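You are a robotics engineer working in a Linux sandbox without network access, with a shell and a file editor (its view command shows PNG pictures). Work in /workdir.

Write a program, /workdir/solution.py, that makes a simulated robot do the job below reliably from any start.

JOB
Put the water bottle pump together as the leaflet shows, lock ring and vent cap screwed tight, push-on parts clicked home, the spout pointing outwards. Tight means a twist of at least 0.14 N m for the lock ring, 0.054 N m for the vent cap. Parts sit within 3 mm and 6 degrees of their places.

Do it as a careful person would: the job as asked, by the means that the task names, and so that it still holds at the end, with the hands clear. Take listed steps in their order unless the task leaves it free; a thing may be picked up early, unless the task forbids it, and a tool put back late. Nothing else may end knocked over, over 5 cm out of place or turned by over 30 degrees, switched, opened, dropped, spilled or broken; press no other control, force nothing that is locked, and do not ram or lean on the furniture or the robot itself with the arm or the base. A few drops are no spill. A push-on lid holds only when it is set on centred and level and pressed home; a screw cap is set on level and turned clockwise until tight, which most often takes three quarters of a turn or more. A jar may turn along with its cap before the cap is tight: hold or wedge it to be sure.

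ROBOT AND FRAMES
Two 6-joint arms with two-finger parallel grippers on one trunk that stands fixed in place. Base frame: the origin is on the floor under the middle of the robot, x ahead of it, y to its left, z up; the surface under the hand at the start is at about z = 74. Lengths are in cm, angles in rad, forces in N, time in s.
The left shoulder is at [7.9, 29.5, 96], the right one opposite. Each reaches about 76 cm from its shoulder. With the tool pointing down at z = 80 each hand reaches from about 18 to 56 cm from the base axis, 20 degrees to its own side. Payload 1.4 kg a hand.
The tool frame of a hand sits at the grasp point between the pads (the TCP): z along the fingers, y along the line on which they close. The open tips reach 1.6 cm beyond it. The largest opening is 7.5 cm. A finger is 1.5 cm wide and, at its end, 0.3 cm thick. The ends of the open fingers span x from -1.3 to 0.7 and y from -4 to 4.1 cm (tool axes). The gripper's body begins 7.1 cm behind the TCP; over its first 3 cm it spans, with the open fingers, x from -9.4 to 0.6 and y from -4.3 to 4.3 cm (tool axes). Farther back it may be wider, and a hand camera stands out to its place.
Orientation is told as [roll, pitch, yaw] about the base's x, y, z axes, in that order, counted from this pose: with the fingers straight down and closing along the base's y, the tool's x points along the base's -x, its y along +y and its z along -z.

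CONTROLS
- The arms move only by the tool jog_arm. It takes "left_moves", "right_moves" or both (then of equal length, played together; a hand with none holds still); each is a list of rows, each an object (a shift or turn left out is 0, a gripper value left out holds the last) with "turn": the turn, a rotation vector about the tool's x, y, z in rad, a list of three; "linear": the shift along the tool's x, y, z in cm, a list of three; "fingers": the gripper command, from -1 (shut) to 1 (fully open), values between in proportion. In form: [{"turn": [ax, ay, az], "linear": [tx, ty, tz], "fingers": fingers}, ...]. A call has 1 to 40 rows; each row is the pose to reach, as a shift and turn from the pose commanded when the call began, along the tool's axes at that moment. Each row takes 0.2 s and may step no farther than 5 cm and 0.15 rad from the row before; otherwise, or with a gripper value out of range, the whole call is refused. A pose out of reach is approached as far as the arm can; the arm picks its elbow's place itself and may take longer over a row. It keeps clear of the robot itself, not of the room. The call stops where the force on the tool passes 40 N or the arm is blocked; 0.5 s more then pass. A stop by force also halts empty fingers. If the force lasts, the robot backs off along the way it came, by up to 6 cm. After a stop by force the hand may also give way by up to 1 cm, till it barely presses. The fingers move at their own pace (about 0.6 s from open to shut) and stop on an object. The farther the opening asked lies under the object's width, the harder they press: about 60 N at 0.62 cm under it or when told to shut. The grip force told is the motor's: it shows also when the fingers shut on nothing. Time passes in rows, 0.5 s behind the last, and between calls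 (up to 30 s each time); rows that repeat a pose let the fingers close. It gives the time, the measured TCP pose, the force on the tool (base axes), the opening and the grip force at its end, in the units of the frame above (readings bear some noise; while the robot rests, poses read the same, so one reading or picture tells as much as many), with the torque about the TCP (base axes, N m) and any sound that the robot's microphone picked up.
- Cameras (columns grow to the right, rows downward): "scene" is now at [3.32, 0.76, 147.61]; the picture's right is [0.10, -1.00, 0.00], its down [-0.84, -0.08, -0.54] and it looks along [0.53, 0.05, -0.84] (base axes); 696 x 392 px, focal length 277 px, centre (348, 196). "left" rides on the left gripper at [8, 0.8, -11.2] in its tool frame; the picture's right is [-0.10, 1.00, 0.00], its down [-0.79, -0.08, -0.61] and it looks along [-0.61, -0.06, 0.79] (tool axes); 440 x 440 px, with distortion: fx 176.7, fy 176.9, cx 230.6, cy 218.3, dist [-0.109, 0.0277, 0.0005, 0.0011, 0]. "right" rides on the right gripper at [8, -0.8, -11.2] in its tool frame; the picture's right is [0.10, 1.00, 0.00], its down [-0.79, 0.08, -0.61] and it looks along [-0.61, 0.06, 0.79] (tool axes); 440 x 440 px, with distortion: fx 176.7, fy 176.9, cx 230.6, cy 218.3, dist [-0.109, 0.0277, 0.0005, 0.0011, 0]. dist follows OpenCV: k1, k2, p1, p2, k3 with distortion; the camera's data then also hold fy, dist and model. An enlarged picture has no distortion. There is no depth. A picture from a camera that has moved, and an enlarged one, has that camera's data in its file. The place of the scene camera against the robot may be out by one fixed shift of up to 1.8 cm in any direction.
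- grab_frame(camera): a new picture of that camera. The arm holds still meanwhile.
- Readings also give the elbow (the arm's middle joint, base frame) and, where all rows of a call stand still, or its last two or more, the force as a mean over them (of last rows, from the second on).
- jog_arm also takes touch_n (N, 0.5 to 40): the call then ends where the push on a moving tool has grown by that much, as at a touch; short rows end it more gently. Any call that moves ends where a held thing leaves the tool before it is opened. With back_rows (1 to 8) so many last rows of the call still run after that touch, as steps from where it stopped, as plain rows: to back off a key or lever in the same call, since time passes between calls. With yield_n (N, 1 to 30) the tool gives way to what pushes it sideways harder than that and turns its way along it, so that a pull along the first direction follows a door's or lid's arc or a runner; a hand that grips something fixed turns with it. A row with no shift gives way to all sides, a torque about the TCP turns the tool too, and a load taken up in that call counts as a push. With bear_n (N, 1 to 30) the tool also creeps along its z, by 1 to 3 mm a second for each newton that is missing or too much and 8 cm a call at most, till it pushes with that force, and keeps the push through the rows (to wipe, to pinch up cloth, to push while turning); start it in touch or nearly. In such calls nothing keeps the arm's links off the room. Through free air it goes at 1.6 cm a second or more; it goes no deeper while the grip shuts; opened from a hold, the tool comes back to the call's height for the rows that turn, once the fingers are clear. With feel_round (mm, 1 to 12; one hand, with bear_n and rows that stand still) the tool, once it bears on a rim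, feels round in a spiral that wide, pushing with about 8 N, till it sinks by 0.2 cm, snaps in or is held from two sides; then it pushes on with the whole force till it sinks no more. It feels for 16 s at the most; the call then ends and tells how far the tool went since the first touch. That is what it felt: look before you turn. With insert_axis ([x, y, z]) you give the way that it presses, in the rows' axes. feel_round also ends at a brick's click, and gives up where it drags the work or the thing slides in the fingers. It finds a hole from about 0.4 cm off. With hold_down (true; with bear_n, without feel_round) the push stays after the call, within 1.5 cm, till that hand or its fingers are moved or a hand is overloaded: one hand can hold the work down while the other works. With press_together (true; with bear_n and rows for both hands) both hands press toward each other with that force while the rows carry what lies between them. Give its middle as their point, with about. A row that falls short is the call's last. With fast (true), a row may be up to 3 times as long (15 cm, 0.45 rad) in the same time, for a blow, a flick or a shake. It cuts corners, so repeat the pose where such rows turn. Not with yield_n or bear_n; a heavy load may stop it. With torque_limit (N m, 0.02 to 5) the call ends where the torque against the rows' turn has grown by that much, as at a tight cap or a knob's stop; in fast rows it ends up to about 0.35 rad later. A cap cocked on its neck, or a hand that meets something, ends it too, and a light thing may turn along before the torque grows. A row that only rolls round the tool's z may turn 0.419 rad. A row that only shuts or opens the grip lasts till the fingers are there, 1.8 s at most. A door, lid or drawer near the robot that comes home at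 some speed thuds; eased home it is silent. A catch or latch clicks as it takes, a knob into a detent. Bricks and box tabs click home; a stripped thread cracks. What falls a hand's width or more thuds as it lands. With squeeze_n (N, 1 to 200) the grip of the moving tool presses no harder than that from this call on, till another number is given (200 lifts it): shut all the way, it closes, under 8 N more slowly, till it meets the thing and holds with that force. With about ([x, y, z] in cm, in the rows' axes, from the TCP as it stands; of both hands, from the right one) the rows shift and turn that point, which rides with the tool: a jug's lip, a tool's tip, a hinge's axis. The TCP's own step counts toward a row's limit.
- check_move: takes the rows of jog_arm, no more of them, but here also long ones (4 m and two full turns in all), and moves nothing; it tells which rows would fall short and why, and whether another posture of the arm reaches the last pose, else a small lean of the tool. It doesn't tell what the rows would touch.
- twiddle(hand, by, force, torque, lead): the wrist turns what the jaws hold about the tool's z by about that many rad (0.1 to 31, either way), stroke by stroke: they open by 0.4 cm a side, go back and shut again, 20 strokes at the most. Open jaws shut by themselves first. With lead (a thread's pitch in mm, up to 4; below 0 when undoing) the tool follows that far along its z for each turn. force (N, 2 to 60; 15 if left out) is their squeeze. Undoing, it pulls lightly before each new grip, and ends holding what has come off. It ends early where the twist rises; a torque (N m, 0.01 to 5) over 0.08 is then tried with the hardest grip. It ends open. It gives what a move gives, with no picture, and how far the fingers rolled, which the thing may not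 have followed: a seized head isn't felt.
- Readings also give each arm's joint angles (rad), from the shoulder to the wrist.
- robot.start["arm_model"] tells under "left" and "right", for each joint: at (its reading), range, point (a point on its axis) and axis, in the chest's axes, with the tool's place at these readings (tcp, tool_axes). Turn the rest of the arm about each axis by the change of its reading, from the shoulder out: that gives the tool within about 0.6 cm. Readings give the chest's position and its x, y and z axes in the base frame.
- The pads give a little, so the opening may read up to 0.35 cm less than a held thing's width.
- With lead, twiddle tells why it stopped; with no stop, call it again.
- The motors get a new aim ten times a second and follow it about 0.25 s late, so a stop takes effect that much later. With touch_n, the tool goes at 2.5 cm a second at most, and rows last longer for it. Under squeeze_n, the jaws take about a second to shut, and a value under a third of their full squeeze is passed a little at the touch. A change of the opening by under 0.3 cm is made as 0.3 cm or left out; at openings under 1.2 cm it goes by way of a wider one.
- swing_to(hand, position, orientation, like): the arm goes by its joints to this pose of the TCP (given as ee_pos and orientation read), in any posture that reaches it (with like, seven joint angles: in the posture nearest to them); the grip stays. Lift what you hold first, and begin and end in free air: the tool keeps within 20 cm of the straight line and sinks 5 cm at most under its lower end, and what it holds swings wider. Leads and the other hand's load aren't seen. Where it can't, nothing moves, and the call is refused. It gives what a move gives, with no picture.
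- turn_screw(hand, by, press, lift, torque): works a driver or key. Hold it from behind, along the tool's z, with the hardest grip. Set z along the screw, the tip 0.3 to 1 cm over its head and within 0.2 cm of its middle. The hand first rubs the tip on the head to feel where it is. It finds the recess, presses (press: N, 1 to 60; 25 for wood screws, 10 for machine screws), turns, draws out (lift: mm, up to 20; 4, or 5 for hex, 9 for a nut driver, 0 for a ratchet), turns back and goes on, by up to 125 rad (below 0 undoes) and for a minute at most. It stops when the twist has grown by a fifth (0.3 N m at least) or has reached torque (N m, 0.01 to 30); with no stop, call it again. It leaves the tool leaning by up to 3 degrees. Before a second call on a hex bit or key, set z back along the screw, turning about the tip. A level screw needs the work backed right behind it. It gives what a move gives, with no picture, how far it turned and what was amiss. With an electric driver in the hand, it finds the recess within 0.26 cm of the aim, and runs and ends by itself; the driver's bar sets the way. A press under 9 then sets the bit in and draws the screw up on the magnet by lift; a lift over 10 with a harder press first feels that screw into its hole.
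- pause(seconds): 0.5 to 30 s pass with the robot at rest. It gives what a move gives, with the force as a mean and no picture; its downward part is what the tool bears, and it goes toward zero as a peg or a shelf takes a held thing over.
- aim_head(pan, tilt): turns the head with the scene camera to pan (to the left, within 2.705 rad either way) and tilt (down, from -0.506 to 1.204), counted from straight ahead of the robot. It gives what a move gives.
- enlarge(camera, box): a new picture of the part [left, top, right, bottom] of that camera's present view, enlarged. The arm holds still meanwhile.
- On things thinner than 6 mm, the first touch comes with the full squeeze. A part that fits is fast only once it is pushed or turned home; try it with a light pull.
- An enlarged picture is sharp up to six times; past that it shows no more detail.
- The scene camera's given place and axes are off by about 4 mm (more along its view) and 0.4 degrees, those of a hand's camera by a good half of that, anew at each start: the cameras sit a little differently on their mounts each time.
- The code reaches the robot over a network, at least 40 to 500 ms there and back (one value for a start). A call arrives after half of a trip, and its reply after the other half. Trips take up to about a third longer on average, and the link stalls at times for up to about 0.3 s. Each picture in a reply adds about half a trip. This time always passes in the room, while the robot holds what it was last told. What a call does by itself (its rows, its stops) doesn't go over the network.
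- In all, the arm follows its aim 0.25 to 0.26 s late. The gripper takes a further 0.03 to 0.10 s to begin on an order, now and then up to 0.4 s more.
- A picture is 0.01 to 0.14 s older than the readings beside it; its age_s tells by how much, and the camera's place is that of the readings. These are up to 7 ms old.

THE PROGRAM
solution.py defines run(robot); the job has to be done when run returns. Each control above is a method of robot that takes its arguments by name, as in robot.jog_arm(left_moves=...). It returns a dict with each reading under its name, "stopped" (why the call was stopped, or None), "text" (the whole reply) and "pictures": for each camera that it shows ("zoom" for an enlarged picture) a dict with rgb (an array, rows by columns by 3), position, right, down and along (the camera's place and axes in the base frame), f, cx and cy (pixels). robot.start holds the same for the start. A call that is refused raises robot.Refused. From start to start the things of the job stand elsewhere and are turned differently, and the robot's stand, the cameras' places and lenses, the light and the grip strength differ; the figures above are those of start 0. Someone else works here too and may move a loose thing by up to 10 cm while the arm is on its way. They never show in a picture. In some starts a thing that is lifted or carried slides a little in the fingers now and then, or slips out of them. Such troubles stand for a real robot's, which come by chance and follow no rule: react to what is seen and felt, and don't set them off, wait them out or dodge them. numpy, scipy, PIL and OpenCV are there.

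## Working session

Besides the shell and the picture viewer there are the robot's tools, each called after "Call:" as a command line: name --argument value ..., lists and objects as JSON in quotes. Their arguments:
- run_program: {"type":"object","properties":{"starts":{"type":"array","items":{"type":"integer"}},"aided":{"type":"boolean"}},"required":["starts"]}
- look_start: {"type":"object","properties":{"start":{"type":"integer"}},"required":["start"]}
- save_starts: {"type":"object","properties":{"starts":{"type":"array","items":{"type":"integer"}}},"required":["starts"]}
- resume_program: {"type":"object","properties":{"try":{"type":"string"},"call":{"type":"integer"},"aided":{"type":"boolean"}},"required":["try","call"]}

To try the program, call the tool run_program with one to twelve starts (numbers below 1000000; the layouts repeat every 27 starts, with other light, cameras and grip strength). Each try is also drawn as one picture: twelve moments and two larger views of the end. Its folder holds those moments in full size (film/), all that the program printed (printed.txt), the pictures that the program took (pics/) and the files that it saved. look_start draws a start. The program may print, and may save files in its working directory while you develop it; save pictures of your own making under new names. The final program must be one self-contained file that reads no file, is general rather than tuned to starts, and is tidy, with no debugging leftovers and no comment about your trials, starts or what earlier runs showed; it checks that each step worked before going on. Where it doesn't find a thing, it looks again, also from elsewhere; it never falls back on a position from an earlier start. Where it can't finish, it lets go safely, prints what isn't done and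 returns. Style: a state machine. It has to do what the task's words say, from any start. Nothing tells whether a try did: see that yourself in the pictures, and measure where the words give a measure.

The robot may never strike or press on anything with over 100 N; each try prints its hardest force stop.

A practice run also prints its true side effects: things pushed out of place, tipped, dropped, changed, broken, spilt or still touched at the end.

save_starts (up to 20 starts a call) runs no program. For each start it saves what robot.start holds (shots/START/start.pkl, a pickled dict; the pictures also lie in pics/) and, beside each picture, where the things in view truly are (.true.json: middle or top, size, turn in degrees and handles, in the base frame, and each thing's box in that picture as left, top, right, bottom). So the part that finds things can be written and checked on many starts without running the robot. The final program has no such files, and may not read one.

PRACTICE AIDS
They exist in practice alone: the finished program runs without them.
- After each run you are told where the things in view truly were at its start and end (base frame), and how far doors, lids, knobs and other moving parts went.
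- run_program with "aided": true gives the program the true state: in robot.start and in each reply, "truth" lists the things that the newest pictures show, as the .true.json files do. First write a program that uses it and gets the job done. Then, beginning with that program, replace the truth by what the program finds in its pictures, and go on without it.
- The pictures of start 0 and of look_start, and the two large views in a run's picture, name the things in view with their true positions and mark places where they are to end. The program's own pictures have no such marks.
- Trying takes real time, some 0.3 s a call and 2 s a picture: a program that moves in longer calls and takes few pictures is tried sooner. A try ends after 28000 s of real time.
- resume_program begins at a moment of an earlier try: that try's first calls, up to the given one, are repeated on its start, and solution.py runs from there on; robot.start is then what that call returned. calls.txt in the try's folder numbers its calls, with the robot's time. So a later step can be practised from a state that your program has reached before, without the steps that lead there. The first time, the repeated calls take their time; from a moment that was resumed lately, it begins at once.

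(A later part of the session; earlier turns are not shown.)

```bash
cd /workdir && cat src/h_sight.py
```

```text
# ---------------------------------------------------------------- seeing

class Head:
    """The scene camera."""

    side = "scene"

    def __init__(self, link, belief):
        link.call("aim_head", pan=0.0, tilt=1.03)
        self.lens = {k: v for k, v in link.call("grab_frame", camera="scene")["pictures"]["scene"].items() if k != "rgb"}
        self.errors, self.wood = np.zeros(6), np.zeros(3)
        belief.start(self, variance([1.0] * 3, [0.007] * 3))

    def believed(self, told=None):
        return nudged(camera_frame(self.lens) if told is None else told, self.errors)

    def terms(self, point):
        return [(self, lever(self.believed()[:3, 3], point))]

    def correct(self, step):
        self.errors += step


def tints(rgb):
    """log(red / green), log(blue / green) and log brightness of each pixel."""
    logs = np.log(cv2.GaussianBlur(rgb.astype(np.float32), (0, 0), 0.6) + 8)
    return np.dstack([logs[..., 0] - logs[..., 1], logs[..., 2] - logs[..., 1], logs.max(2)])


def likeness(tint, kind):
    """How far tints go towards a kind's colour and beside it, as shares of that colour."""
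    a, b = kind.colour / (kind.colour @ kind.colour)
    return tint[..., :2] @ (a, b), abs(tint[..., :2] @ (b, -a))


class Table:
    """The table top in a picture of the scene camera: its colour, its near edge and what stands tall on it."""

    CELL = 0.5
    TALL = 28.0
    NEAREST = 21.0      # the robot's plate hides what is nearer

    def __init__(self, view, screens):
        x, y = np.meshgrid(np.arange(8, 100, self.CELL), np.arange(-80, 80, self.CELL), indexing="ij")
        self.cells = np.dstack([x, y, np.full_like(x, TABLE)])
        pixels = view.project(self.cells)
        coarse = hidden(screens, self.cells[::2, ::2].reshape(-1, 3), view.eye).reshape(x[::2, ::2].shape)
        covered = ndimage.binary_dilation(coarse, iterations=2).repeat(2, 0).repeat(2, 1)
        seen = view.inside(pixels) & ~covered & ((x > self.NEAREST) | (abs(y) > 48))
        top = view.sample(tints(view.rgb), pixels)
        self.middle = self.cells[seen & (abs(x - 46) < 12) & (abs(y) < 36)]
        top -= self.wood(view)
        self.inward, self.edge = self.near_edge(top[..., 2], seen & (abs(y) < 48))
        foreign = (np.hypot(top[..., 0], top[..., 1]) > 0.11) & seen & (self.inside(self.cells) > 6)
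        foreign = ndimage.uniform_filter(foreign.astype(float), 5) > 0.5
        foreign = ndimage.binary_fill_holes(foreign)
        core = ndimage.distance_transform_edt(np.pad(foreign, 12, mode="edge"))[12:-12, 12:-12] * self.CELL > 5.5
        self.tall = ndimage.binary_propagation(core, mask=foreign & (ndimage.distance_transform_edt(~core) * self.CELL < 8))
        self.small = foreign & ~self.tall & (top[..., 2] > -0.5)
        self.wall_distance = ndimage.distance_transform_edt(~self.tall) * self.CELL

    def wood(self, view):
        """The tint that the table top has in a picture."""
        pixels = view.project(self.middle[None, ::3])
        top = view.sample(tints(view.rgb), pixels)[view.inside(pixels)]
        return np.median(top[top[:, 2] >= np.percentile(top[:, 2], 30)], axis=0)

    def near_edge(self, light, seen):
        """The innermost of the sharp straight steps from dark to light, as a direction and a distance."""
        slope = np.dstack(np.gradient(light))[seen]
        found = [(0.62, self.NEAREST, 0.0)]
        for angle in np.radians(np.arange(-56, 57)):
            d = ((self.cells[seen] @ heading(angle) + 100) / self.CELL).astype(int)
            count = np.bincount(d)
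            step = np.bincount(d, np.clip(slope @ heading(angle)[:2] / 0.12, -1, 1)) / np.maximum(count, 90)
            distance = (np.arange(len(step)) + 0.5) * self.CELL - 100
            step[distance > 40] = 0
            found += [(step[i], distance[i], angle) for i in np.flatnonzero(step == ndimage.maximum_filter1d(step, 7))]
        best, _, angle = max(found)
        return heading(angle), max(d for step, d, a in found if abs(a - angle) < 0.02 and step >= 0.9 * best)

    def inside(self, points):
        return np.asarray(points) @ self.inward - self.edge

    def from_walls(self, points):
        index = ((np.asarray(points)[..., :2] - self.cells[0, 0, :2]) / self.CELL).round().astype(int)
        index = np.clip(index, 0, np.array(self.tall.shape) - 1)
        return self.wall_distance[index[..., 0], index[..., 1]]

    def account_for(self, view, parts):
        """Makes columns (x, y, radius, top) of the small things that are none of the parts."""
        outlines = [apply(part.pose, part.skin()) for part in parts]
        self.edge = min([self.edge] + [(p @ self.inward).min() - 1.5 for p in outlines])
        shadows = np.vstack([view.eye + (p - view.eye) * (TABLE - view.eye[2]) / (p[:, 2:] - view.eye[2])
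                             for p in outlines])
        labels, count = ndimage.label(ndimage.binary_closing(self.small, iterations=2))
        self.strangers = np.zeros((0, 4))
        for i in range(count):
            cells = self.cells[labels == i + 1]
            centre = cells.mean(0)
            if len(cells) > 12 and np.linalg.norm(shadows - centre, axis=1).min() > 3.5:
                radius = min(np.linalg.norm(cells - centre, axis=1).max(), 8) + 0.5
                self.strangers = np.vstack([self.strangers, (*centre[:2], radius, TABLE + min(1.3 * radius, 8))])

    def spots(self, view, kind, raised):
        """Places on the table that have the colour of this kind of part, the likeliest first."""
        t = tints(view.rgb) - self.wood(view)
        along, across = likeness(t, kind)
        white = norm(kind.colour) < 0.25
        match = (along > 0.55) & (along < 1.7) & (across < 0.42 * along) & (t[..., 2] > (-0.45 if white else -1.1))
        labels, _ = ndimage.label(ndimage.binary_closing(match, iterations=2) | match)
        found = []
        for i, box in enumerate(ndimage.find_objects(labels)):
            rows, columns = np.nonzero(labels[box] == i + 1)
            if not 4 <= len(rows) <= 4000:
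                continue
            pixels = np.c_[columns + box[1].start, rows + box[0].start]
            place = view.on_plane(pixels.mean(0), TABLE + raised + min(kind.middle[2], kind.width / 2))
            if self.inside(place) < -10 or self.from_walls(place) == 0 or place[0] > 85 or abs(place[1]) > 65:
                continue
            size = 4 * np.sqrt(np.linalg.eigvalsh(np.cov(pixels.T)) + 0.3) * norm(place - view.eye) / view.f
            colour = np.median(t[pixels[:, 1], pixels[:, 0], :2], axis=0)
            miss = norm(np.log(size / (kind.across, 1.7 * kind.radius))) + norm(colour - kind.colour) / norm(kind.colour)
            found.append((miss, place))
        return [place for miss, place in sorted(found, key=lambda f: f[0]) if miss < 2]


class Sight:
    """Takes pictures, fits parts to them and hands the results to the belief."""

    def __init__(self, link, belief, parts):
        self.link, self.belief, self.parts = link, belief, parts
        self.head = Head(link, belief)
        self.table = None

    def zoom(self, camera, point=None, radius=0.0):
        """An enlarged picture round a point; without one, the camera's whole view."""
        lens = camera.lens
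        size = np.array([696, 392] if camera is self.head else [440, 440])
        centre, half = size / 2, size / 2
        if point is not None:
            c = apply(inv(camera.believed()), point)
            x = c[:2] / max(c[2], 1.0)
            k1, k2 = lens.get("dist", (0, 0))[:2]
            r2 = min(x @ x, 2.0)
            half = half * np.clip(radius / norm(c) * lens["f"] / half[1], 1 / 6, 1)
            centre = np.clip(x * (1 + k1 * r2 + k2 * r2 * r2) * lens["f"] + (lens["cx"], lens["cy"]), half, size - half)
        box = np.r_[centre - half, centre + half].round().astype(int).tolist()
        view = View(self.link.call("enlarge", camera=camera.side, box=box)["pictures"]["zoom"])
        view.camera, view.frame = camera, camera.believed(view.told)
        return view

    def screens(self, camera, part=None):
        """What may hide the part from that camera."""
        screens = [(PLATE, np.eye(4))] + [screen for arm in self.link.arms for screen in arm.screens(arm is camera)]
        for other in self.parts if part else ():
            if other is not part and other.known and other not in part.fitted:
                if norm(other.middle - part.middle) < other.kind.radius + part.kind.radius + 5:
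                    screens.append((other.kind.shape, other.pose))
        return screens

    def calibrate_lens(self, arm):
        """Finds how the camera sits on the hand, from the open fingertips. Tells if it saw them."""
        view = self.zoom(arm, apply(arm.pose, -0.3 * EZ), 5.0)
        view.frame = inv(arm.reading) @ view.told
        tips = [(FINGERTIPS, np.eye(4))]
        starts = [T for d in (-0.6, 0, 0.6) for T in slide(view, tips, pose(d * unit(view.eye)), 0.8, count=1)]
        fit = max((refine(view, tips, T, spread(0.3, 0.0005)) for T in starts), key=lambda f: f.score)
        if fit.score > 0.55:
            arm.mount_error = fit.T
        return fit.score > 0.55

    def hinges(self, part):
        """The lines (point, direction), in the hand's frame, about which a held part may swing or roll."""
        by_tube = part.kind is SPOUT and part.parent.held_width < 1.4
        return [(EZ, EY)] + [(apply(part.local, TUBE), part.local[:3, 0])] * by_tube

    def freedom(self, part):
        """How far the part may have got, unseen, from where it was: a covariance in its parent's frame."""
        if part.parent is None:
            return variance(1.0, 1.0, 0, 0, 0, 0 if part.kind.round and part.upright else 0.15)
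        if isinstance(part.parent, Arm):
            swings = [np.r_[cross(axis, part.local[:3, 3] - point), axis] for point, axis in self.hinges(part)]
            return variance(0.3, 0.05, 0.3, 0.03, 0.05, 0.05) + sum(0.04 * np.outer(s, s) for s in swings)
        return variance(0.15, 0.15, 0.5, 0.08, 0.08, 0.1)

    def fit(self, view, part, reach=0.0):
        """The best fit of the part within reach of where it is believed to be."""
        view.frame = view.camera.believed(view.told)
        T, shapes, screens = part.pose, part.shapes(), self.screens(view.camera, part)
        H = self.belief.rows(part, view.camera, T[:3, 3])
        known = H @ self.belief.cov @ H.T
        turn = twice(np.eye(3) if part.parent is None else part.parent.pose[:3, :3])
        prior = np.linalg.inv(2 * known + turn @ self.freedom(part) @ turn.T + variance([0.03] * 3, [0.006] * 3))
        best = refine(view, shapes, T, prior, screens)
        reach, spin = max(reach, 3 * np.sqrt(np.trace(known[:3, :3]))), min(3 * np.sqrt(known[5, 5]), np.pi)
        if best.score < 0.72:
            starts = slide(view, shapes, T, reach + 0.5, screens)
            if part.parent is None:
                starts += [set_down(part.kind, start, view.eye) for start in starts]
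            elif isinstance(part.parent, Arm) and best.score < 0.6:
                for point, axis in self.hinges(part):
                    pivot = part.parent.pose @ pose(point)
                    starts += [pivot @ pose(R=rot(sign * angle * axis)) @ inv(pivot) @ T
                               for angle in (0.13, 0.28, 0.45) for sign in (1, -1)]
            for start in starts:
                other = refine(view, shapes, start, prior, screens, expected=T)
                best = other if other.score > best.score + 0.04 and other.count > 0.6 * best.count else best
        if spin > 0.4 and not part.kind.round:
            starts = [nudged(best.T, a * np.eye(6)[5]) for a in np.arange(-spin, spin, 0.2)]
            rough = sorted((refine(view, shapes, S, prior, screens, (4, 2), T) for S in starts), key=lambda f: -f.score)
            best = max(best, *(refine(view, shapes, f.T, prior, screens, (2, 1.3, 0.9), T) for f in rough[:4]),
                       key=lambda f: f.score)
        best.pull = (best.info + prior) @ gap(best.T, T)
        return best

    def tinted(self, view, part, T):
        """Whether the picture has the part's colour along its outline at pose T."""
        line = Outline(view, [(part.kind.shape, T)], self.screens(view.camera, part))
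        deep = 0.3 * view.f / norm(T[:3, 3] - view.eye)
        beside = line.pixels[:, None] + np.array([-deep, -4, 4, deep])[:, None] * line.across[:, None]
        along, across = likeness(view.sample(tints(view.rgb), beside) - view.camera.wood, part.kind)
        return ((along > 0.4) & (across < 0.6 * along)).any(1).mean() > 0.3

    def measure(self, view, part, reach=0.0, least=0.5):
        """Fits the part and takes the result in. Tells if the part was seen."""
        fit = self.fit(view, part, reach)
        if fit.score < least or fit.count < 25 or (isinstance(part.parent, Part) and not self.tinted(view, part, fit.T)):
            return False
        sight = part.middle - view.eye
        pixel = norm(sight) / view.f
        bias = variance([0.6 * pixel] * 3, [0.006 + 0.7 * pixel / part.kind.radius] * 3)
        bias[:3, :3] += np.outer(sight, sight) * (0.002 + 0.4 * pixel / (part.kind.width / 2)) ** 2
        A = lever(part.middle, part.pose[:3, 3])
        damp = np.linalg.inv(np.eye(6) + fit.info @ A @ bias @ A.T)
        info, pull = damp @ fit.info, damp @ fit.pull
        H = self.belief.rows(part, view.camera, part.pose[:3, 3])
        surprise = pull @ np.linalg.solve(info + info @ H @ self.belief.cov @ H.T @ info + 1e-6 * np.eye(6), pull)
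        if surprise > 25:
            part.loosen(self.freedom(part))
        self.belief.update(H, info, pull)
        return True

    def look(self, camera, part, reach=0.0, least=0.5):
        """One picture of one part."""
        points = apply(part.pose, part.skin())
        middle = (points.min(0) + points.max(0)) / 2
        view = self.zoom(camera, middle, np.linalg.norm(points - middle, axis=1).max() + 0.5 + reach)
        return self.measure(view, part, reach, least)

    def survey(self):
        view = self.zoom(self.head)
        self.table = Table(view, self.screens(self.head))
        self.head.wood = self.table.wood(view)
        return view

    def identify(self, view, part, place, screens):
        """The best fit of a part at rest near a place."""
        view.frame = view.camera.believed(view.told)
        kind, best = part.kind, Fit(None, 0.0, 0, None)
        shapes = [(kind.shape, np.eye(4))] + [(p.kind.shape, p.local) for p in self.parts if p.parent is part]
        H = self.belief.rows(Fixed, view.camera, place)
        doubt = H @ self.belief.cov @ H.T
        rests = [np.eye(4), *kind.lying]
        for rest in rests[::-1] if kind in (PIPE, SPOUT) else rests:
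            level = abs(rest[2, 2]) > 0.97
            prior = np.linalg.inv(doubt + variance(2, 2, 0.03, [0.003 if level else 0.02] * 2, 0.3))
            tries = []
            for yaw in [0] if kind.round and level else np.arange(16) * np.pi / 8:
                T = pose(R=rot(yaw * EZ)) @ rest
                T[:3, 3] += np.r_[place[:2] - apply(T, kind.middle)[:2], TABLE]
                for start in slide(view, shapes, T, 2.0 + len(part.fitted) / 4, count=2 if kind.round and level else 1):
                    tries.append(refine(view, shapes, start, prior, blurs=(7, 3.5)))
            for rough in sorted(tries, key=lambda f: -f.score)[:4]:
                fit = refine(view, shapes, rough.T, prior, screens, blurs=(3, 1.5, 1, 0.9))
                in_view = view.inside(view.project(apply(fit.T, part.skin()))).mean() > 0.9
                best = fit if fit.score > best.score and fit.count > 30 and in_view else best
            if best.score > 0.68 and kind is not SPOUT:
                break
        return best

    def close_up(self, camera, place, radius, views):
        """An enlarged picture that shows this place: one of the views, or a new one."""
        for view in views:
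            if view.inside(view.project(place), radius / norm(place - view.eye) * view.f):
                return view
        views.append(self.zoom(camera, place, max(9.0, radius + 1)))
        return views[-1]

    def search(self, part, whole, views):
        """Looks for a part by its colours and its outline. Tells if it was found."""
        taken = [p for p in self.parts if p.local is not None and p.parent is None and p is not part]
        marks = [p for p in self.parts if p.parent is part and p.kind in (BALL, RING)]
        sought = [(part.kind, 0.0)] + [(p.kind, p.local[2, 3]) for p in marks]
        spots = [place for kind, raised in sought[::-1] for place in self.table.spots(whole, kind, raised)
                 if all(norm((p.middle - place)[:2]) > p.kind.across / 2 + 0.3 for p in taken)]
        best, best_view = Fit(None, 0.52, 0, None), None
        for place in spots[:5]:
            view = self.close_up(whole.camera, place, part.kind.radius + 1.5 + len(part.fitted) / 2, views)
            fit = self.identify(view, part, place, self.screens(whole.camera))
            best, best_view = (fit, view) if fit.score > best.score else (best, best_view)
            if best.score > 0.68:
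                break
        if best_view is not None:
            part.rest(set_down(part.kind, best.T, best_view.eye), within=2.0)
            self.measure(best_view, part)
        return best_view is not None

    def find(self):
        """Checks with the scene camera where the loose parts are, and searches for those that aren't there."""
        whole, views = self.survey(), []
        loose = [p for p in self.parts if p.parent is None]
        for part in loose:
            if part.local is not None:
                points = apply(part.pose, part.skin())
                if hidden(self.screens(self.head, part), points, whole.eye).mean() < 0.4:
                    view = self.close_up(self.head, points.mean(0), np.ptp(points, axis=0).max() / 2 + 0.5, views)
                    if not self.measure(view, part, least=0.53 if part.kind is BODY else 0.6):
                        part.local = None
        for part in loose:
            if part.local is None:
                self.search(part, whole, views)
        self.table.account_for(whole, [p for p in loose if p.local is not None])


class Fixed:
    """Anything that is known without error."""

    @staticmethod
    def terms(point):
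        return []


def set_down(kind, T, eye=None):
    """The resting pose on the table that is nearest to T, as seen from eye or from straight above."""
    eye = T[:3, 3] + EZ if eye is None else eye
    rest = max([np.eye(4), *kind.lying], key=lambda r: r[2, :3] @ T[2, :3])
    R = T[:3, :3] @ rest[:3, :3].T
    down = pose(R=rot(EZ * np.arctan2(R[1, 0] - R[0, 1], R[0, 0] + R[1, 1]))) @ rest
    d = T[:3, 3] - eye
    down[:3, 3] = eye + d * (TABLE + rest[2, 3] - eye[2]) / d[2]
    return down
```

```bash
cd /workdir && cat src/l_fit.py src/m_job.py
```

```text
# ---------------------------------------------------------------- fitting parts

PUSH_ON = (CAGE, PIPE, SPOUT, TOP)
PUSHES = (16, 24, 30, 34)               # N
TIGHT = {RING: 0.14, CAP: 0.054}        # N m
THREAD_TURN = 6 * np.pi
SLIPPING_GRIP = 23                      # N; the pads slip on a tight ring or cap before its thread suffers


class Fitter(Bench):
    """Sets parts on the pump, pushes them home and screws them tight."""

    holder = None       # the arm that holds the pump
    turned = 0.0        # how far the part that was set on last has been turned

    def look_at_both(self, camera, part):
        return self.sight.look(camera, self.body, least=0.45) and self.sight.look(camera, part, least=0.45)

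    def inspect(self, arm, part):
        """Looks at a part on the pump from where the hand is, and with the hand clear. Tells if it was seen."""
        seen = False
        if norm(arm.pose[:3, 3] - part.middle) < 8:
            seen = self.look_at_both(arm, part)
            self.withdraw(arm)
        elif self.view([arm], part.middle, 22.0) is None:
            raise Setback(f"the {part.kind.name} can't be looked at")
        return self.look_at_both(arm, part) or seen

    def off_seat(self, part):
        """How far the part is beside and above its seat, and how far it is tilted or turned."""
        T = inv(self.body.pose @ part.kind.seat) @ part.pose
        if part.kind is BALL:
            return norm(apply(T, BALL.middle)[:2]), (apply(T, BALL.middle) - BALL.middle)[2], 0.0
        return norm(T[:2, 3]), T[2, 3], angle_between(T[:3, 2], EZ) if part.kind.round else norm(rotvec(T[:3, :3]))

    # ------------------------------------------------------------ holding the pump

    def hold(self, helper, kind):
        """Stands the fingertips on the table, either side of one of the pump's arms, and grips that arm."""
        if self.holder is None:
            grasp = self.holding(helper, kind, self.body.pose)
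            self.reach(self.body, grasp)
            self.holder, helper.grasp = helper, grasp
            tips = apply(helper.pose, (FINGER_EDGE, 0, TIP))
            helper.bear(tips, 5)
            helper.shut(200)
            helper.bear(tips, 12)
            self.body.loosen(variance(0.2, 0.2, 0, 0, 0, 0.05))
            if abs(helper.width - grasp.width) > 0.4:
                raise Setback("the pump isn't held")

    def let_go(self):
        helper, self.holder = self.holder, None
        if helper is not None:
            helper.open(helper.grasp.opening)
            self.body.loosen(variance(0.2, 0.2, 0, 0, 0, 0.04))
            self.lift(helper, helper.grasp.rise)

    # ------------------------------------------------------------ setting a part on

    def approach(self, arm):
        """Brings what the hand holds over its seat. Returns its seated pose in the body's frame."""
        part = arm.load
        room = self.work_room(arm, part.kind, self.body.pose)
        ways = room and list(self.approaches(room, part.kind, inv(part.local), self.body.pose))
        if not ways:
            raise Setback(f"the {part.kind.name} can't be fitted as it is held")
        place = min(ways, key=lambda way: way[0])[1]
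        self.travel(arm, arm.joints_for(lifted(self.body.pose @ place, part.kind.entry + 4) @ inv(part.local), 0.03))
        return place

    def land(self, arm, target):
        """Lands the held part at the pose that target() gives from the latest pictures."""
        part = arm.load
        tilt, turn = (0.2, 0.2) if part.kind is BALL else (0.02, 0.05 if part.kind.round else 0.015)

        def look():
            if not self.sight.look(arm, self.body, least=0.45):
                raise Lost(self.body)
            self.check_load(arm)
            if not self.sight.look(arm, part, least=0.45):
                raise Setback(f"the {part.kind.name} can't be seen in the hand")

        look()
        arm.slide_to(lifted(target(), 1.5) @ inv(part.local))
        for attempt in range(5):
            T = target()
            if not arm.hover(T @ inv(part.local), T[:3, 3], 0.05 + 0.02 * attempt, tilt, turn) and attempt:
                break
            look()
            if attempt == 0:
                self.look_at_both(self.sight.head, part)
        T = target()
        arm.descend(T @ inv(part.local), T[:3, 3])

    def lower(self, arm, place, height):
        """Sinks the held part, along the line of its seat, to this height over it."""
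        part, T = arm.load, self.body.pose @ place
        for _ in range(4):
            depth = self.off_seat(part)[1] - height
            if depth > 0.1:
                middle = lifted(T, height + max(depth - 1.3, 0))
                arm.sink(middle @ inv(part.local), middle[:3, 3], min(depth, 1.3))

    def push(self, arm, point, forces=PUSHES):
        """Pushes down harder and harder, until something clicks home."""
        for force in forces:
            if not self.link.clicked:
                arm.bear(point, force)
                arm.relax()

    def hook(self, arm, place):
        """Passes the lock ring's lip over the bellows, which it only just clears.

        The tilted ring dips its low edge beside the bellows' top, is drawn against it, and levels about that edge."""
        ring, bellows = arm.load, self.parts[BELLOWS]
        side = arm.chain.axes[0, 2] * unit(cross(EZ, bellows.middle - arm.chain.points[0]))

        def edge(past, depth):
            return apply(bellows.pose, BELLOWS_TOP * EZ) + (past - LIP_RADIUS) * side - depth * EZ

        def target(tilt, past, depth):
            level = (self.body.pose @ place)[:3, :3]
            R = rot(tilt * cross(side, EZ)) @ level
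            return pose(edge(past, depth) - R @ level.T @ (LIP * EZ - LIP_RADIUS * side), R)

        def joints(tilt, past, depth, *moving):
            return arm.nearest(target(tilt, past, depth) @ inv(ring.local), edge(past, depth), np.isin(range(6), moving),
                               np.array([1, 1, 0.3, 5, 5, 0]))[0]

        for _ in range(4):
            self.land(arm, lambda: target(0.22, -0.35, 0.22))
            arm.follow([joints(0.22, past, 0.22, 0) for past in (-0.15, 0.05, 0.25, 0.35)]
                       + [joints(tilt, min(0.35, 6 * tilt), 0.4, 0, 3, 4) for tilt in np.linspace(0.2, 0, 11)])
            T = target(0, 0, 0.9)
            arm.sink(T @ inv(ring.local), T[:3, 3], 0.6)
            before = ring.local.copy()
            self.look_at_both(arm, ring)
            if (inv(bellows.pose) @ ring.pose)[2, 3] + LIP < BELLOWS_TOP - 0.45 and norm(gap(ring.local, before)[3:]) < 0.05:
                return
            arm.slide_to(lifted(arm.pose, 2.5))
        raise Setback("the lock ring catches on the bellows")

    def leave(self, arm):
        """Lets the part go where it is on the pump; all but the push-on parts then drop into place."""
        part = arm.load
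        T, kind = part.pose, part.kind
        if kind not in PUSH_ON:
            T = lifted(self.body.pose @ kind.seat, kind.thread)
        in_neck = kind is CAGE and apply(inv(self.body.pose) @ arm.pose, TIP * EZ)[2] < NECK + 0.25
        self.release(arm, 0.6 if in_neck else 1.2)      # fingers that open in the neck would jam there
        part.put(T, self.body, variance(0.12, 0.12, 0.4, 0.06, 0.06, 0.05))

    def engage(self, arm, place):
        """Lands the held part on its peg, again and again until it sinks onto it."""
        kind = arm.load.kind

        def engaged():
            return kind is CAGE or self.off_seat(arm.load)[1] < kind.entry - 0.3

        for _ in range(4):
            self.land(arm, lambda: lifted(self.body.pose @ place, kind.entry))
            self.lower(arm, place, kind.entry - 0.6)
            if not engaged():
                arm.rub(arm.load.pose[:3, 3], 2.0)
            if engaged():
                return
            arm.slide_to(lifted(arm.pose, 2.0))
        raise Setback(f"the {kind.name} doesn't go onto its peg")

    def set_on(self, arm):
        """Puts what the hand holds on the pump; a push-on part is pushed home."""
        part, self.link.clicked, self.turned = arm.load, False, 0.0
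        kind, place = part.kind, self.approach(arm)
        if kind is RING:
            self.hook(arm, place)
            self.lower(arm, place, 1.4)
        elif kind in (*PUSH_ON, CAP):
            if kind.brace:
                self.hold(self.partner(arm), kind)
            self.engage(arm, place)
        else:
            self.land(arm, lambda: lifted(self.body.pose @ place, kind.entry))
        if kind is BELLOWS:
            self.lower(arm, place, 0.0)
        if kind in PUSH_ON:
            arm.shut(200)
            self.push(arm, part.pose[:3, 3])
        self.leave(arm)

    def press(self, arm, part):
        """Presses on the top of a part that stands proud, with the fingertips; those for the seal straddle the boss."""
        kind, at = part.kind, self.body.pose
        if kind.brace:
            self.hold(self.partner(arm), kind)
        top = (kind.bulk[kind.bulk[:, 0] == 0, 2].max() + max(self.off_seat(part)[1], 0)) * EZ
        tool = tip_at(top, tool_axes(np.pi, kind.lean))
        ways = list(self.approaches(self.work_room(arm, kind, at) or self.room(arm), kind, tool, at))
        if not ways:
            raise Setback(f"the {kind.name} can't be reached")
        place = min(ways, key=lambda way: way[0] + self.whim * self.chance.random())[1]
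        grasp = Grasp(arm, at, at @ place @ tool, 0.0, self.body.columns()[:, 3].max())
        grasp.opening = 2.3 if kind is SEAL else 0.0
        self.reach(self.body, grasp)
        self.push(arm, apply(arm.pose, TIP * EZ), (24, 32, 36) if kind in PUSH_ON else (5,))
        part.attach(kind.seat, self.body, variance(0.12, 0.12, 0.4, 0.06, 0.06, 0.1))

    def centre(self, arm, seal):
        """Shuts the fingers lightly on a seal that hangs on the neck's rim, so that it drops in when they open."""
        at, T = self.body.pose, inv(self.body.pose) @ seal.pose
        overhang = azimuth(at[:3, :3] @ (T[:3, 3] - 2 * T[:3, 2]))
        hands = [tip_at(apply(at, (NECK + 0.2) * EZ), tool_axes(overhang + t))
                 for off in (0, 0.3, -0.3, 0.6, -0.6, 1, -1) for t in (off + np.pi / 2, off - np.pi / 2)]
        room = self.room(arm, [self.body])
        for hand in hands:
            grasp = Grasp(arm, at, hand, SEAL.width + 0.6, TABLE + NECK + 1)
            if standing(room, grasp, hand) is not None:
                self.reach(self.body, grasp)
                arm.shut(SEAL.squeeze)
                arm.open(grasp.opening)
                seal.attach(SEAL.seat, self.body, variance(0.12, 0.12, 0.6, 0.08, 0.08, 0.1))
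                return
        raise Setback("the seal ring can't be reached")

    # ------------------------------------------------------------ screwing

    def stroke(self, arm, part, lean, first, last, grip):
        """Turns to the first yaw, grips the part with that force, turns to the last yaw and opens. Returns the twist."""
        centre = part.pose[:3, 3] + (part.kind.hold - TIP) * EZ
        arm.circle(centre, lean, first)
        if grip:
            arm.shut(grip)
            if abs(arm.width - part.kind.width) > 0.4:
                raise Setback(f"the fingers miss the {part.kind.name}")
        start = tool_yaw(arm.pose)
        arm.circle(centre, lean, last, 3.0 * bool(grip))
        twist = abs(arm.q - arm.aim)[5] * STIFFNESS[5] / 100
        self.turned += bool(grip) * wrap(start - tool_yaw(arm.pose))
        arm.relax(min(part.kind.width + part.kind.play, OPENING))
        return twist

    def point_outwards(self, arm, spout):
        self.hold(self.partner(arm), SPOUT)
        self.reach(self.body, Grasp(arm, self.body.pose, spout.pose @ from_above(SPOUT), SPOUT.width, TABLE + PUMP_TOP))
        self.stroke(arm, spout, SPOUT.lean, tool_yaw(arm.pose), azimuth(-self.body.pose[:3, 0]), SLIPPING_GRIP)
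        spout.attach(SPOUT.seat, self.body, variance(0.05, 0.05, 0.05, 0.02, 0.02, 0.15))

    def screw(self, arm, part):
        """Turns the ring or cap down its thread. Tells if the twist showed, stroke after stroke, that it is tight."""
        kind = part.kind
        if self.holder is None:
            self.park(arm)
            self.hold(self.partner(arm), kind)
        grasp, lean, yaws = self.turning(arm, kind, self.body.pose)
        if len(yaws) < 4:
            raise Setback(f"no room to turn the {kind.name}")
        self.reach(self.body, grasp)
        twists = [self.stroke(arm, part, lean, yaws[0], yaws[-1], grip=0) for _ in range(2)]
        plenty, running = max(self.turned + 6, 1.7 * THREAD_TURN), 2 if kind is RING else 3
        while self.turned < plenty:
            firmer = float(np.interp(self.turned - THREAD_TURN, (4, 8), (1, 1.35)))     # if the pads slip too soon
            twists.append(self.stroke(arm, part, lean, yaws[0], yaws[-1], firmer * SLIPPING_GRIP))
            part.local[2, 3] = kind.seat[2, 3] + kind.thread * max(1 - self.turned / THREAD_TURN, 0)
            if len(twists) > 4 and self.turned > THREAD_TURN:
                if min(twists[-running:]) > np.median(twists[:-running]) + 1.5 * TIGHT[kind]:
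                    return True
        return False


# ---------------------------------------------------------------- the job

PATIENCE = 45       # states gone through for one part before giving up


class Job(Fitter):
    """The state machine: each state does one thing and returns the next state.

    wake -> survey -> fetch -> fit -> check [-> tighten] -> advance -> survey ... -> finish
    A check that fails leads to mend, a setback anywhere to recover, and too many of them to give_up."""

    def __init__(self, robot):
        super().__init__(robot)
        self.troubles = (Setback, robot.Refused, ValueError)
        self.todo, self.uncalibrated = list(STEPS), list(self.arms)
        self.worker, self.visits, self.mendings = None, 0, 0

    @property
    def part(self):
        return self.parts[self.todo[0]]

    def work(self, state):
        while state is not None:
            self.visits += 1
            try:
                state = state() if self.visits <= PATIENCE else self.give_up()
            except self.troubles as trouble:
                print(f"{state.__name__}: {trouble}")
                self.whim = min(self.whim + 0.7, 3.0)
                state = self.recover

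    def wake(self):
        """Clears the view, finds the parts and learns the arms' errors."""
        for arm in self.arms:
            arm.follow([arm.home], OPENING)
        self.sight.find()
        self.uncalibrated = [arm for arm in self.uncalibrated if not self.calibrate(arm)]
        return self.survey

    def survey(self):
        """Checks where things are, and searches for the pump and the next part if they have gone."""
        for arm in self.arms:
            self.park(arm)
        self.sight.find()
        for part in (self.body, self.dish if self.part.parent is self.dish else self.part):
            if not part.known and not self.seek(part):
                raise Setback(f"the {part.kind.name} is nowhere to be seen")
        if self.uncalibrated and self.whim > 0:
            self.calibrate(self.uncalibrated.pop())
            return self.survey
        return self.fetch

    def fetch(self):
        """Gets the pump to a place where the step can be done, and the part into the hand that does it."""
        workers = self.station(self.part.kind)
        if workers and self.part.parent is self.body:
            self.worker = workers[0]
            return self.check
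        self.worker = workers and self.bring(self.part, workers)
        return self.fit if self.worker else self.survey

    def fit(self):
        self.set_on(self.worker)
        return self.check

    def check(self):
        """Looks whether the part sits in its place."""
        part, kind = self.part, self.part.kind
        seen = self.inspect(self.worker, part)
        beside, above, tilt = self.off_seat(part)
        if kind in PUSH_ON and self.link.clicked:
            if kind is SPOUT and seen and tilt > 0.07:
                self.point_outwards(self.worker, part)
                return self.check
            return self.advance
        if kind.thread and self.turned > 1:
            return self.tighten
        if not seen:
            part.forget()
            raise Lost(part)
        if beside > 0.28 or tilt > 0.09 or not -0.4 < above < kind.thread + 0.28:
            return self.mend
        if kind.thread:
            return self.tighten
        return self.mend if kind in PUSH_ON and self.mendings < 2 else self.advance

    def tighten(self):
        """Screws the part until it resists; without that sign, it has to look seated after plenty of turns."""
        part = self.part
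        resisted = self.screw(self.worker, part)
        self.withdraw(self.worker)
        self.body.loosen(variance(0.4, 0.4, 0, 0, 0, 0.06))
        part.loosen(variance(0, 0, 0.3, 0, 0, 0))
        seen = self.look_at_both(self.worker, part)
        above = self.off_seat(part)[1] if seen else 0.0
        if above < 0.65 * part.kind.thread + 0.05 and (resisted or (seen and self.turned > 2 * THREAD_TURN)):
            return self.advance
        self.mendings += 1
        return self.tighten if self.mendings < 6 else self.give_up

    def mend(self):
        """Presses a part that stands proud, and takes one that is out of place up again."""
        part, kind = self.part, self.part.kind
        beside, above, tilt = self.off_seat(part)
        self.mendings += 1
        if self.mendings % 4 == 0:
            part.forget()
            raise Lost(part)
        if kind is SEAL and above > 0.9:
            self.centre(self.worker, part)
            return self.check
        if kind is SEAL or (kind in (*PUSH_ON, BELLOWS) and beside < 0.3 and tilt < 0.09 and self.mendings % 4 < 3):
            self.press(self.worker, part)
            return self.check
        self.withdraw(self.worker)
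        self.let_go()
        self.worker = self.bring(part, [self.worker])
        return self.fit if self.worker else self.survey

    def advance(self):
        """Counts the part as fitted, and clears the hands."""
        part = self.part
        if part.kind not in (BELLOWS, SPOUT):
            part.attach(part.kind.seat, self.body, variance([0.03] * 3, [0.01] * 3))
        self.body.fitted.append(part)
        self.todo.pop(0)
        self.link.clicked, self.turned, self.visits, self.mendings, self.whim = False, 0.0, 0, 0, 0.0
        self.withdraw(self.worker)
        self.park(self.worker)
        self.let_go()
        return self.survey if self.todo else self.finish

    def recover(self):
        """Gets both hands clear and empty."""
        if self.sight.table is None:
            return self.wake
        for arm in self.arms:
            part = arm.load
            if part is not None and part.upright and self.body.known and part is not self.body:
                beside, above, _ = self.off_seat(part)
                if beside < 0.5 and above < part.kind.entry - 0.3:
                    self.leave(arm)
        for arm in sorted(self.arms, key=lambda arm: -arm.pose[2, 3]):
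            if arm is not self.holder:
                self.withdraw(arm)
        self.let_go()
        for arm in sorted(self.arms, key=lambda arm: arm.load is not None):
            if arm.load is not None:
                self.sight.find()
                self.put_away(arm)
            self.park(arm)
        return self.survey if self.todo else self.finish

    def finish(self):
        for arm in self.arms:
            self.park(arm)
        print("The pump is put together.")

    def give_up(self):
        try:
            self.recover()
        except self.troubles as trouble:
            print(f"give_up: {trouble}")
        print("Not done: " + (", ".join(kind.name for kind in self.todo) or "clearing the hands"))


def run(robot):
    job = Job(robot)
    job.work(job.wake)
```

```bash
cd /workdir && cat src/i_plan.py src/j_hands.py
```

```text
# ---------------------------------------------------------------- planning

class Room:
    """What one arm has to keep clear of, as things stand."""

    def __init__(self, sight, arm, leave_out, other):
        self.arm, self.table = arm, sight.table
        about = [p for p in sight.parts if p.loose and p not in leave_out and p.parent not in leave_out]
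        self.columns = np.vstack([self.table.strangers, *(part.columns() for part in about)])
        self.other = other

    def distance(self, beads):
        """The least distance from these spheres to the things on the table."""
        beads = beads[beads[:, 2] - beads[:, 3] < TABLE + Table.TALL + 3]
        if not len(beads):
            return 9.0
        wall = np.maximum(self.table.from_walls(beads), beads[:, 2] - TABLE - Table.TALL) - beads[:, 3]
        aside = cdist(beads[:, :2], self.columns[:, :2]) - self.columns[:, 2]
        over = beads[:, 2:3] - self.columns[:, 3]
        d = np.hypot(np.maximum(aside, 0), np.maximum(over, 0)) + np.minimum(np.maximum(aside, over), 0)
        return min(wall.min() + 0.5, (d - beads[:, 3:]).min(initial=9.0))

    def clearance(self, q, width=None, carried=None, low=False):
        """The arm's least distance from anything. With low, the fingers may come down to the table."""
        beads = self.arm.beads(q, width)
        if carried is not None:
            beads = np.vstack([np.c_[apply(self.arm.pose_at(q), carried), np.full(len(carried), 0.1)], beads])
        height = (beads[:, 2] - beads[:, 3] - TABLE)[-BULKY_BEADS if low else 0:].min()
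        near = self.other[self.other[:, 3] > 1] if abs(self.other[0, 1] - beads[0, 1]) > 25 else self.other
        own, others = (b[:, 3] + 0.8 * (b[:, 3] > 1.7) for b in (beads, near))      # more room round the bulky parts
        partner = (cdist(beads[:, :3], near[:, :3]) - own[:, None] - others).min()
        folded = np.c_[beads[:, 0], abs(beads[:, 1]), beads[:, 2]]
        trunk, plate = ((np.linalg.norm(np.maximum(folded - corner, 0), axis=1) - beads[:, 3]).min()
                        for corner in ((11, 16, np.inf), PLATE_CORNER))
        return min(self.distance(beads), height, partner, trunk, plate)

    def along(self, path, to_beat, **how):
        """The least clearance on the way through these joint angles, as far as it stays over to_beat."""
        least = np.inf
        for a, b in zip(path, path[1:]):
            count = 1 + int((abs(b - a) * (50, 50, 40, 25, 18, 12)).max() / 2)
            for i in range(count):
                least = min(least, self.clearance(a + (b - a) * (i + 1) / count, **how))
                if least <= to_beat:
                    return least
        return least

    def route(self, goal, width, carried):
        """Joint angles that lead to the goal well clear of everything."""
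        arm, how = self.arm, dict(width=width, carried=carried)
        enough = min(2.5, self.clearance(arm.q, **how) - 0.2, self.clearance(goal, **how) - 0.2)

        def raised(q, by):
            return np.clip(q + by * np.array([0, -1, 0.1, 0.6, 0, 0]), arm.chain.low + 0.06, arm.chain.high - 0.06)

        def drawn_in(q, by):
            return q + by * (np.r_[q[0], arm.home[1:]] - q)

        vias = [[]] + [[raised(arm.q, by), raised(goal, by)] for by in (0.1, 0.2, 0.35)]
        vias += [[raised(arm.q, a), drawn_in(raised(arm.q, a), b), drawn_in(raised(goal, a), b), raised(goal, a)]
                 for a in (0.03, 0.15, 0.3) for b in (0.5, 1.0)]
        vias += [[drawn_in(raised(arm.q + share * (goal - arm.q), a), b) for share in shares]
                 for shares in ((0.3, 0.7), (0.15, 0.85), (0.3,), (0.5,), (0.7,), (0.15, 0.5), (0.5, 0.85))
                 for a, b in ((0, 0.5), (0.2, 0), (0.15, 0.5), (0, 0.9), (0.4, 0.3))]
        best = (-np.inf, None)
        for via in vias:
            best = max(best, (self.along([arm.q, *via, goal], best[0], **how), [*via, goal]), key=lambda b: b[0])
            if best[0] >= enough:
                break
        if best[0] < min(0.5, enough - 0.5):
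            raise Setback(f"no clear way for the {arm.side} arm")
        return best[1]


class Grasp:
    """A way to take a part that rests at some pose: the arm, the tool's pose in the part's frame, and the widths."""

    def __init__(self, arm, rest, T, width, top, slant=0.0, play=1.8):
        self.arm, self.rest, self.tool, self.width, self.slant = arm, rest, inv(rest) @ T, width, slant
        self.opening = min(width + play, OPENING)
        self.rise = max(top + 2.2 - apply(T, TIP * EZ)[2], 3.5)

    def above(self, T):
        """Where the hand waits before it goes down to T."""
        return drawn_up(T, self.rise)


def drawn_up(T, height):
    """A tool pose moved up, and back along the fingers if they lean."""
    return pose(T[:3, 3] + height * (EZ - 0.6 * T[:3, 2] * (1, 1, 0)), T[:3, :3])


def tip_at(place, R):
    """The tool pose with these axes whose fingertips' lowest point is at place."""
    return pose(place - R @ (0.1 - 0.6 * np.clip(R[2, 0] / 0.55, -1, 1), 0, TIP), R)


def from_above(kind, yaw=np.pi, slant=0.0):
    """The tool's pose in the frame of an upright part that it holds."""
    return tip_at((kind.hold - TIP) * EZ, tool_axes(yaw, slant or kind.lean))


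def grasps(arm, part, T):
    """The ways in which the arm might take the part when it rests at pose T."""
    kind, top = part.kind, apply(T, part.skin())[:, 2].max()
    ahead = azimuth(T[:3, 3] - arm.chain.points[0])
    if abs(T[2, 2]) > 0.9:
        taken, raised = (RING, RING.seat[2, 3]) if part.bears(RING) else (kind, 0.0)
        foot = pose(np.r_[T[:2, 3], apply(T, kind.skin)[:, 2].min() + raised])
        for lean in (0, 0.2, 0.4, 0.6, 0.78, -0.4):
            turns = np.arange(-1.8, 1.9, 0.3) if lean < 0.3 else np.arange(-0.9, 1, 0.3)
            for yaw in [azimuth(-T[:3, 0])] if kind is SPOUT else ahead + turns:
                if not part.bears(PIPE) or kind.allows(yaw - azimuth(T[:3, 0])):
                    yield Grasp(arm, T, foot @ from_above(taken, yaw, lean), taken.width, top, abs(lean), taken.play)
        return
    axis = unit(T[:3, 0 if kind is SPOUT else 2] * (1, 1, 0))
    for sense in (1, -1):
        spot, width = {SPOUT: (TUBE + (3.55 - 0.35 * sense) * EX, 1.0), PIPE: ((0, 0, 0.75), 1.91)}.get(
            kind, ((0, 0, min(kind.height / 2, 2.3)), kind.width))
        centre = apply(T, spot)
        for lean in (0, 0.2, -0.2, 0.45, -0.45, 0.75):
            for roll in (0, 0.25, -0.25, 0.5, -0.5):
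                R = rot(axis * roll) @ tool_axes(azimuth(sense * axis), lean)
                depth = min(0.7, (centre[2] - TABLE - 0.17 - abs(R[2, 1]) * (width / 2 + 1.1)) / np.cos(roll))
                if depth > 0.05:
                    place = centre - depth * rot(axis * roll) @ EZ
                    yield Grasp(arm, T, tip_at(place, R), width, top, np.hypot(lean, 2 * roll))


def standing(room, grasp, T, spare=0.0):
    """How well the arm can go down to tool pose T and up again: the clearance, or None if it can't."""
    down, up = room.arm.joints_for(T, 0.1 + spare), room.arm.joints_for(grasp.above(T), 0.08 + spare)
    if down is None or up is None:
        return None
    clear = min(room.clearance(q, grasp.opening, low=True) for q in (down, (down + up) / 2, up))
    if clear < 0.5 + 3 * min(spare, 0):
        return None
    return min(clear, 2.5, 8 * room.arm.chain.room(down), 6 * room.arm.chain.bend(down) - 1.1)


def sweep(room, centre, lean, middle, leeway, width):
    """The tool yaws, from the largest down, over which the hand can turn round an upright part at centre."""
    def free(yaw):
        q = room.arm.joints_for(tip_at(centre, tool_axes(yaw, lean)), 0.15)
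        return q is not None and room.clearance(q, width) > 1.0

    yaws = middle + np.linspace(leeway, -leeway, 1 + int(np.ceil(leeway / 0.05)))
    labels, count = ndimage.label([free(yaw) for yaw in yaws])
    return max((yaws[labels == i + 1] for i in range(count)), key=len, default=[])


# ---------------------------------------------------------------- taking and putting

class Lost(Setback):
    """A part isn't where it was believed to be."""

    def __init__(self, part):
        super().__init__(f"the {part.kind.name} is not where it was")
        self.part = part


class Hands:
    """The two arms' everyday skills."""

    def __init__(self, robot):
        self.link, self.belief = Link(robot), Belief()
        self.arms = [Arm(self.link, side, self.belief) for side in ("left", "right")]
        clearest_first = (SEAL, DISH, BALL, CAGE, RING, CAP, TOP, SPOUT, BELLOWS, BODY, PIPE)
        self.parts = {kind: Part(kind, self.belief) for kind in clearest_first}
        self.body, self.dish = self.parts[BODY], self.parts[DISH]
        self.ball_in_dish()
        self.sight = Sight(self.link, self.belief, list(self.parts.values()))
        self.chance, self.whim = np.random.default_rng(0), 0.0      # after setbacks, other grasps get their turn

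    def ball_in_dish(self):
        self.parts[BALL].attach(pose(DISH_FLOOR * EZ), self.dish, variance([0.03] * 3, [0.01] * 3))
        self.dish.fitted = [self.parts[BALL]]

    def partner(self, arm):
        return self.arms[arm is self.arms[0]]

    def room(self, arm, leave_out=(), alone=False):
        partner = self.partner(arm)
        return Room(self.sight, arm, leave_out, partner.beads(partner.home if alone else None))

    def travel(self, arm, goal, width=None):
        """Goes to these joint angles by a clear way."""
        if goal is None:
            raise Setback(f"out of the {arm.side} arm's reach")
        arm.find_aim()
        carried = None if arm.load is None else apply(arm.load.local, arm.load.skin())
        arm.follow(self.room(arm).route(goal, max(arm.width, width or 0), carried), width)
        self.check_load(arm)

    def park(self, arm):
        if abs(arm.q - arm.home).max() > 0.1:
            self.travel(arm, arm.home)

    def check_load(self, arm):
        part = arm.load
        if part is not None and arm.width < 0.6 * arm.held_width:
            arm.load = None
            part.forget()
            raise Lost(part)

    def viewpoint(self, arm, point, turn, lean, distance):
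        """Joints from which the hand's camera sees the point just ahead of the fingers; None if there are none."""
        R = tool_axes(azimuth(point - arm.chain.points[0]) + turn, lean)
        lens = arm.mount[:3, 3]
        q = arm.joints_for(pose(point - R @ (lens + distance * unit(np.array([3.5, 0, 1.5]) - lens)), R), 0.1)
        return q if q is not None and self.room(arm).clearance(q) > 3.5 else None

    def calibrate(self, arm):
        """Learns the arm's errors by looking at the parts from a few sides."""
        self.park(self.partner(arm))
        loose = [p for p in self.parts.values() if p.loose]
        lens_known, seen = False, 0
        for spot, turn, lean in (((40, 12), 0, 0.15), ((44, 0), 1.2, 0.1), ((40, 28), -1.2, 0.1), ((58, 8), 0, 0.6),
                                 ((34, 0), -0.7, 0.0), ((48, 20), 0.5, 0.4)):
            spot = np.array([spot[0], arm.sign * spot[1], TABLE])
            for part in sorted(loose, key=lambda p: norm(p.middle - spot) - 2 * p.kind.across):
                q = self.viewpoint(arm, part.middle, turn, lean, 25.0)
                if q is not None:
                    self.travel(arm, q, OPENING)
                    if not lens_known:
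                        arm.wood = self.sight.table.wood(self.sight.zoom(arm))
                        lens_known = self.sight.calibrate_lens(arm)
                    view = self.sight.zoom(arm, part.middle, 10.0)
                    for near in sorted(loose, key=lambda p: norm(p.middle - part.middle))[:4]:
                        if view.inside(view.project(near.middle), 25):
                            seen += self.sight.measure(view, near, least=0.6)
                    break
            if seen >= 9:
                break
        return lens_known and seen >= 3

    def choose_grasp(self, part, cost):
        """The grasp with the most room and the least cost, and what cost made of it; cost gives None for a useless one."""
        options = []
        for arm in self.arms:
            room = self.room(arm, [part, part.parent or part], alone=True)
            for grasp in grasps(arm, part, part.pose):
                clear = standing(room, grasp, part.pose @ grasp.tool)
                if clear is not None:
                    q = arm.joints_for(part.pose @ grasp.tool)
                    options.append((2 * grasp.slant + 0.25 * abs(q[5]) - clear + self.whim * self.chance.random(), grasp))
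        best = (np.inf, None, None)
        for own, grasp in sorted(options, key=lambda option: option[0]):
            if own < best[0]:
                more = cost(grasp)
                if more is not None and own + more[0] < best[0]:
                    best = (own + more[0], grasp, more[1])
        return best[1:]

    def reach(self, part, grasp):
        """Looks, goes down round the part, looks again and lands the open fingers."""
        arm, sign = grasp.arm, self.dish if part.parent is self.dish else part
        planned = part.pose
        self.travel(arm, arm.joints_for(grasp.above(planned @ grasp.tool), 0.03), grasp.opening)
        if not self.sight.look(arm, sign, reach=1.5):
            raise Lost(sign)
        if norm(gap(part.pose, planned) * (1, 1, 1, 5, 5, 5)) > 2.5:
            raise Setback(f"the {part.kind.name} has moved")
        T = part.pose @ grasp.tool
        arm.slide_to(lifted(T, 1.4))
        arm.hover(T, apply(T, TIP * EZ), within=0.25, tilt=0.03)
        if not self.sight.look(arm, sign, least=0.4):
            raise Lost(sign)
        T = part.pose @ grasp.tool
        arm.hover(T, apply(T, TIP * EZ), within=0.12, tilt=0.02)
        arm.descend(T, apply(T, TIP * EZ))

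    def take(self, part, grasp):
        """Shuts the fingers on the part."""
        arm = grasp.arm
        self.reach(part, grasp)
        local = inv(arm.pose) @ part.pose
        arm.shut(part.kind.squeeze)
        if not grasp.width - 0.6 < arm.width < grasp.width + 0.35:
            if isinstance(part.parent, Part):
                part.forget()
            raise Lost(part)
        standing_up = abs(part.pose[2, 2]) > 0.8
        if standing_up and part.kind.round:
            local[1, 3] = local[1, 2] * (local[2, 3] - 0.5) / local[2, 2]
        part.attach(local, arm, variance(0.1, 0.12, 0.12, 0.02, 0.03, 0.03))
        arm.load, arm.grasp, arm.held_width = part, grasp, arm.width
        if not standing_up:
            part.loosen(self.sight.freedom(part))

    def lift(self, arm, height):
        arm.slide_to(drawn_up(arm.pose, height))
        self.check_load(arm)

    def withdraw(self, arm):
        """Eases off, opens a hand that carries nothing, and takes it up over the things round it."""
        if arm.strain.any():
            arm.relax()
        if arm.load is None and arm.grip_force > 2:
            arm.open(arm.width + 1.2)
        T, columns = arm.pose, self.room(arm).columns
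        lowest = apply(T, [TIP * EZ, *(apply(arm.load.local, arm.load.skin()) if arm.load else [])])[:, 2].min()
        near = np.linalg.norm(columns[:, :2] - T[:2, 3], axis=1) < columns[:, 2] + 5
        height = max(columns[near, 3].max(initial=0) + 1.5, TABLE + 4) - lowest
        while height > 0.5 and arm.line(drawn_up(T, height)) is None:
            height -= 1
        if height > 0.5:
            self.lift(arm, height)

    def pick(self, part, grasp):
        self.park(self.partner(grasp.arm))
        self.take(part, grasp)
        self.withdraw(grasp.arm)

    def release(self, arm, by):
        arm.open(arm.width + by)
        arm.load = None

    def put_down(self, arm, place):
        """Sets what the hand holds on the table with this pose."""
        part, grasp = arm.load, arm.grasp
        self.travel(arm, arm.joints_for(grasp.above(place @ grasp.tool), 0.03))
        self.sight.look(arm, part)
        T = lifted(place, -0.05) @ inv(part.local)
        with contextlib.suppress(Blocked):      # it has come to stand on something
            arm.slide_to(lifted(T, 1.4))
            arm.hover(T, place[:3, 3], within=0.3, tilt=0.025, turn=0.05)
            arm.descend(T, place[:3, 3])
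        self.check_load(arm)
        self.release(arm, part.kind.play)
        part.rest(set_down(part.kind, part.pose))
        if part.kind is BALL and self.dish.known and norm((part.middle - self.dish.middle)[:2]) < 2:
            self.ball_in_dish()
        self.lift(arm, grasp.rise)

    def view(self, arms, point, distance):
        """Takes one of these arms to where its camera sees the point, and returns it; None if none gets there."""
        for lean in (0.1, 0.4, 0.7):
            for arm in sorted(arms, key=lambda arm: norm(arm.chain.points[0] - point)):
                for turn in self.whim * self.chance.uniform(-0.4, 0.4) + np.array([0, 0.6, -0.6]):
                    q = self.viewpoint(arm, point, turn, lean, distance)
                    if q is not None:
                        self.travel(arm, q, OPENING)
                        return arm
        return None

    def seek(self, part):
        """Searches for a part with the hands' cameras: on the pump, in the dish and all over the table."""
        homes = [(self.dish, pose(DISH_FLOOR * EZ))] * (part.kind is BALL) + [(self.body, part.kind.seat)]
        for parent, at in homes if part.kind in STEPS else []:
            arm = self.view(self.arms, parent.middle, 25.0) if parent.known else None
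            if arm is not None:
                self.sight.look(arm, parent)
                part.attach(at, parent, variance(0.5, 0.5, 0.3 + part.kind.entry / 2, 0.12, 0.12, 0.2))
                seen = self.sight.look(arm, part, least=0.55)
                self.park(arm)
                if seen:
                    if parent is self.dish:
                        self.ball_in_dish()
                    return True
                part.forget()
        for arm in self.arms:
            for x, y in ((38, 8), (38, 32), (60, 32), (60, 8)):
                if not part.known and self.view([arm], np.array([x, arm.sign * y, TABLE]), 34.0):
                    self.sight.search(part, self.sight.zoom(arm), [])
            self.park(arm)
        return part.known
```

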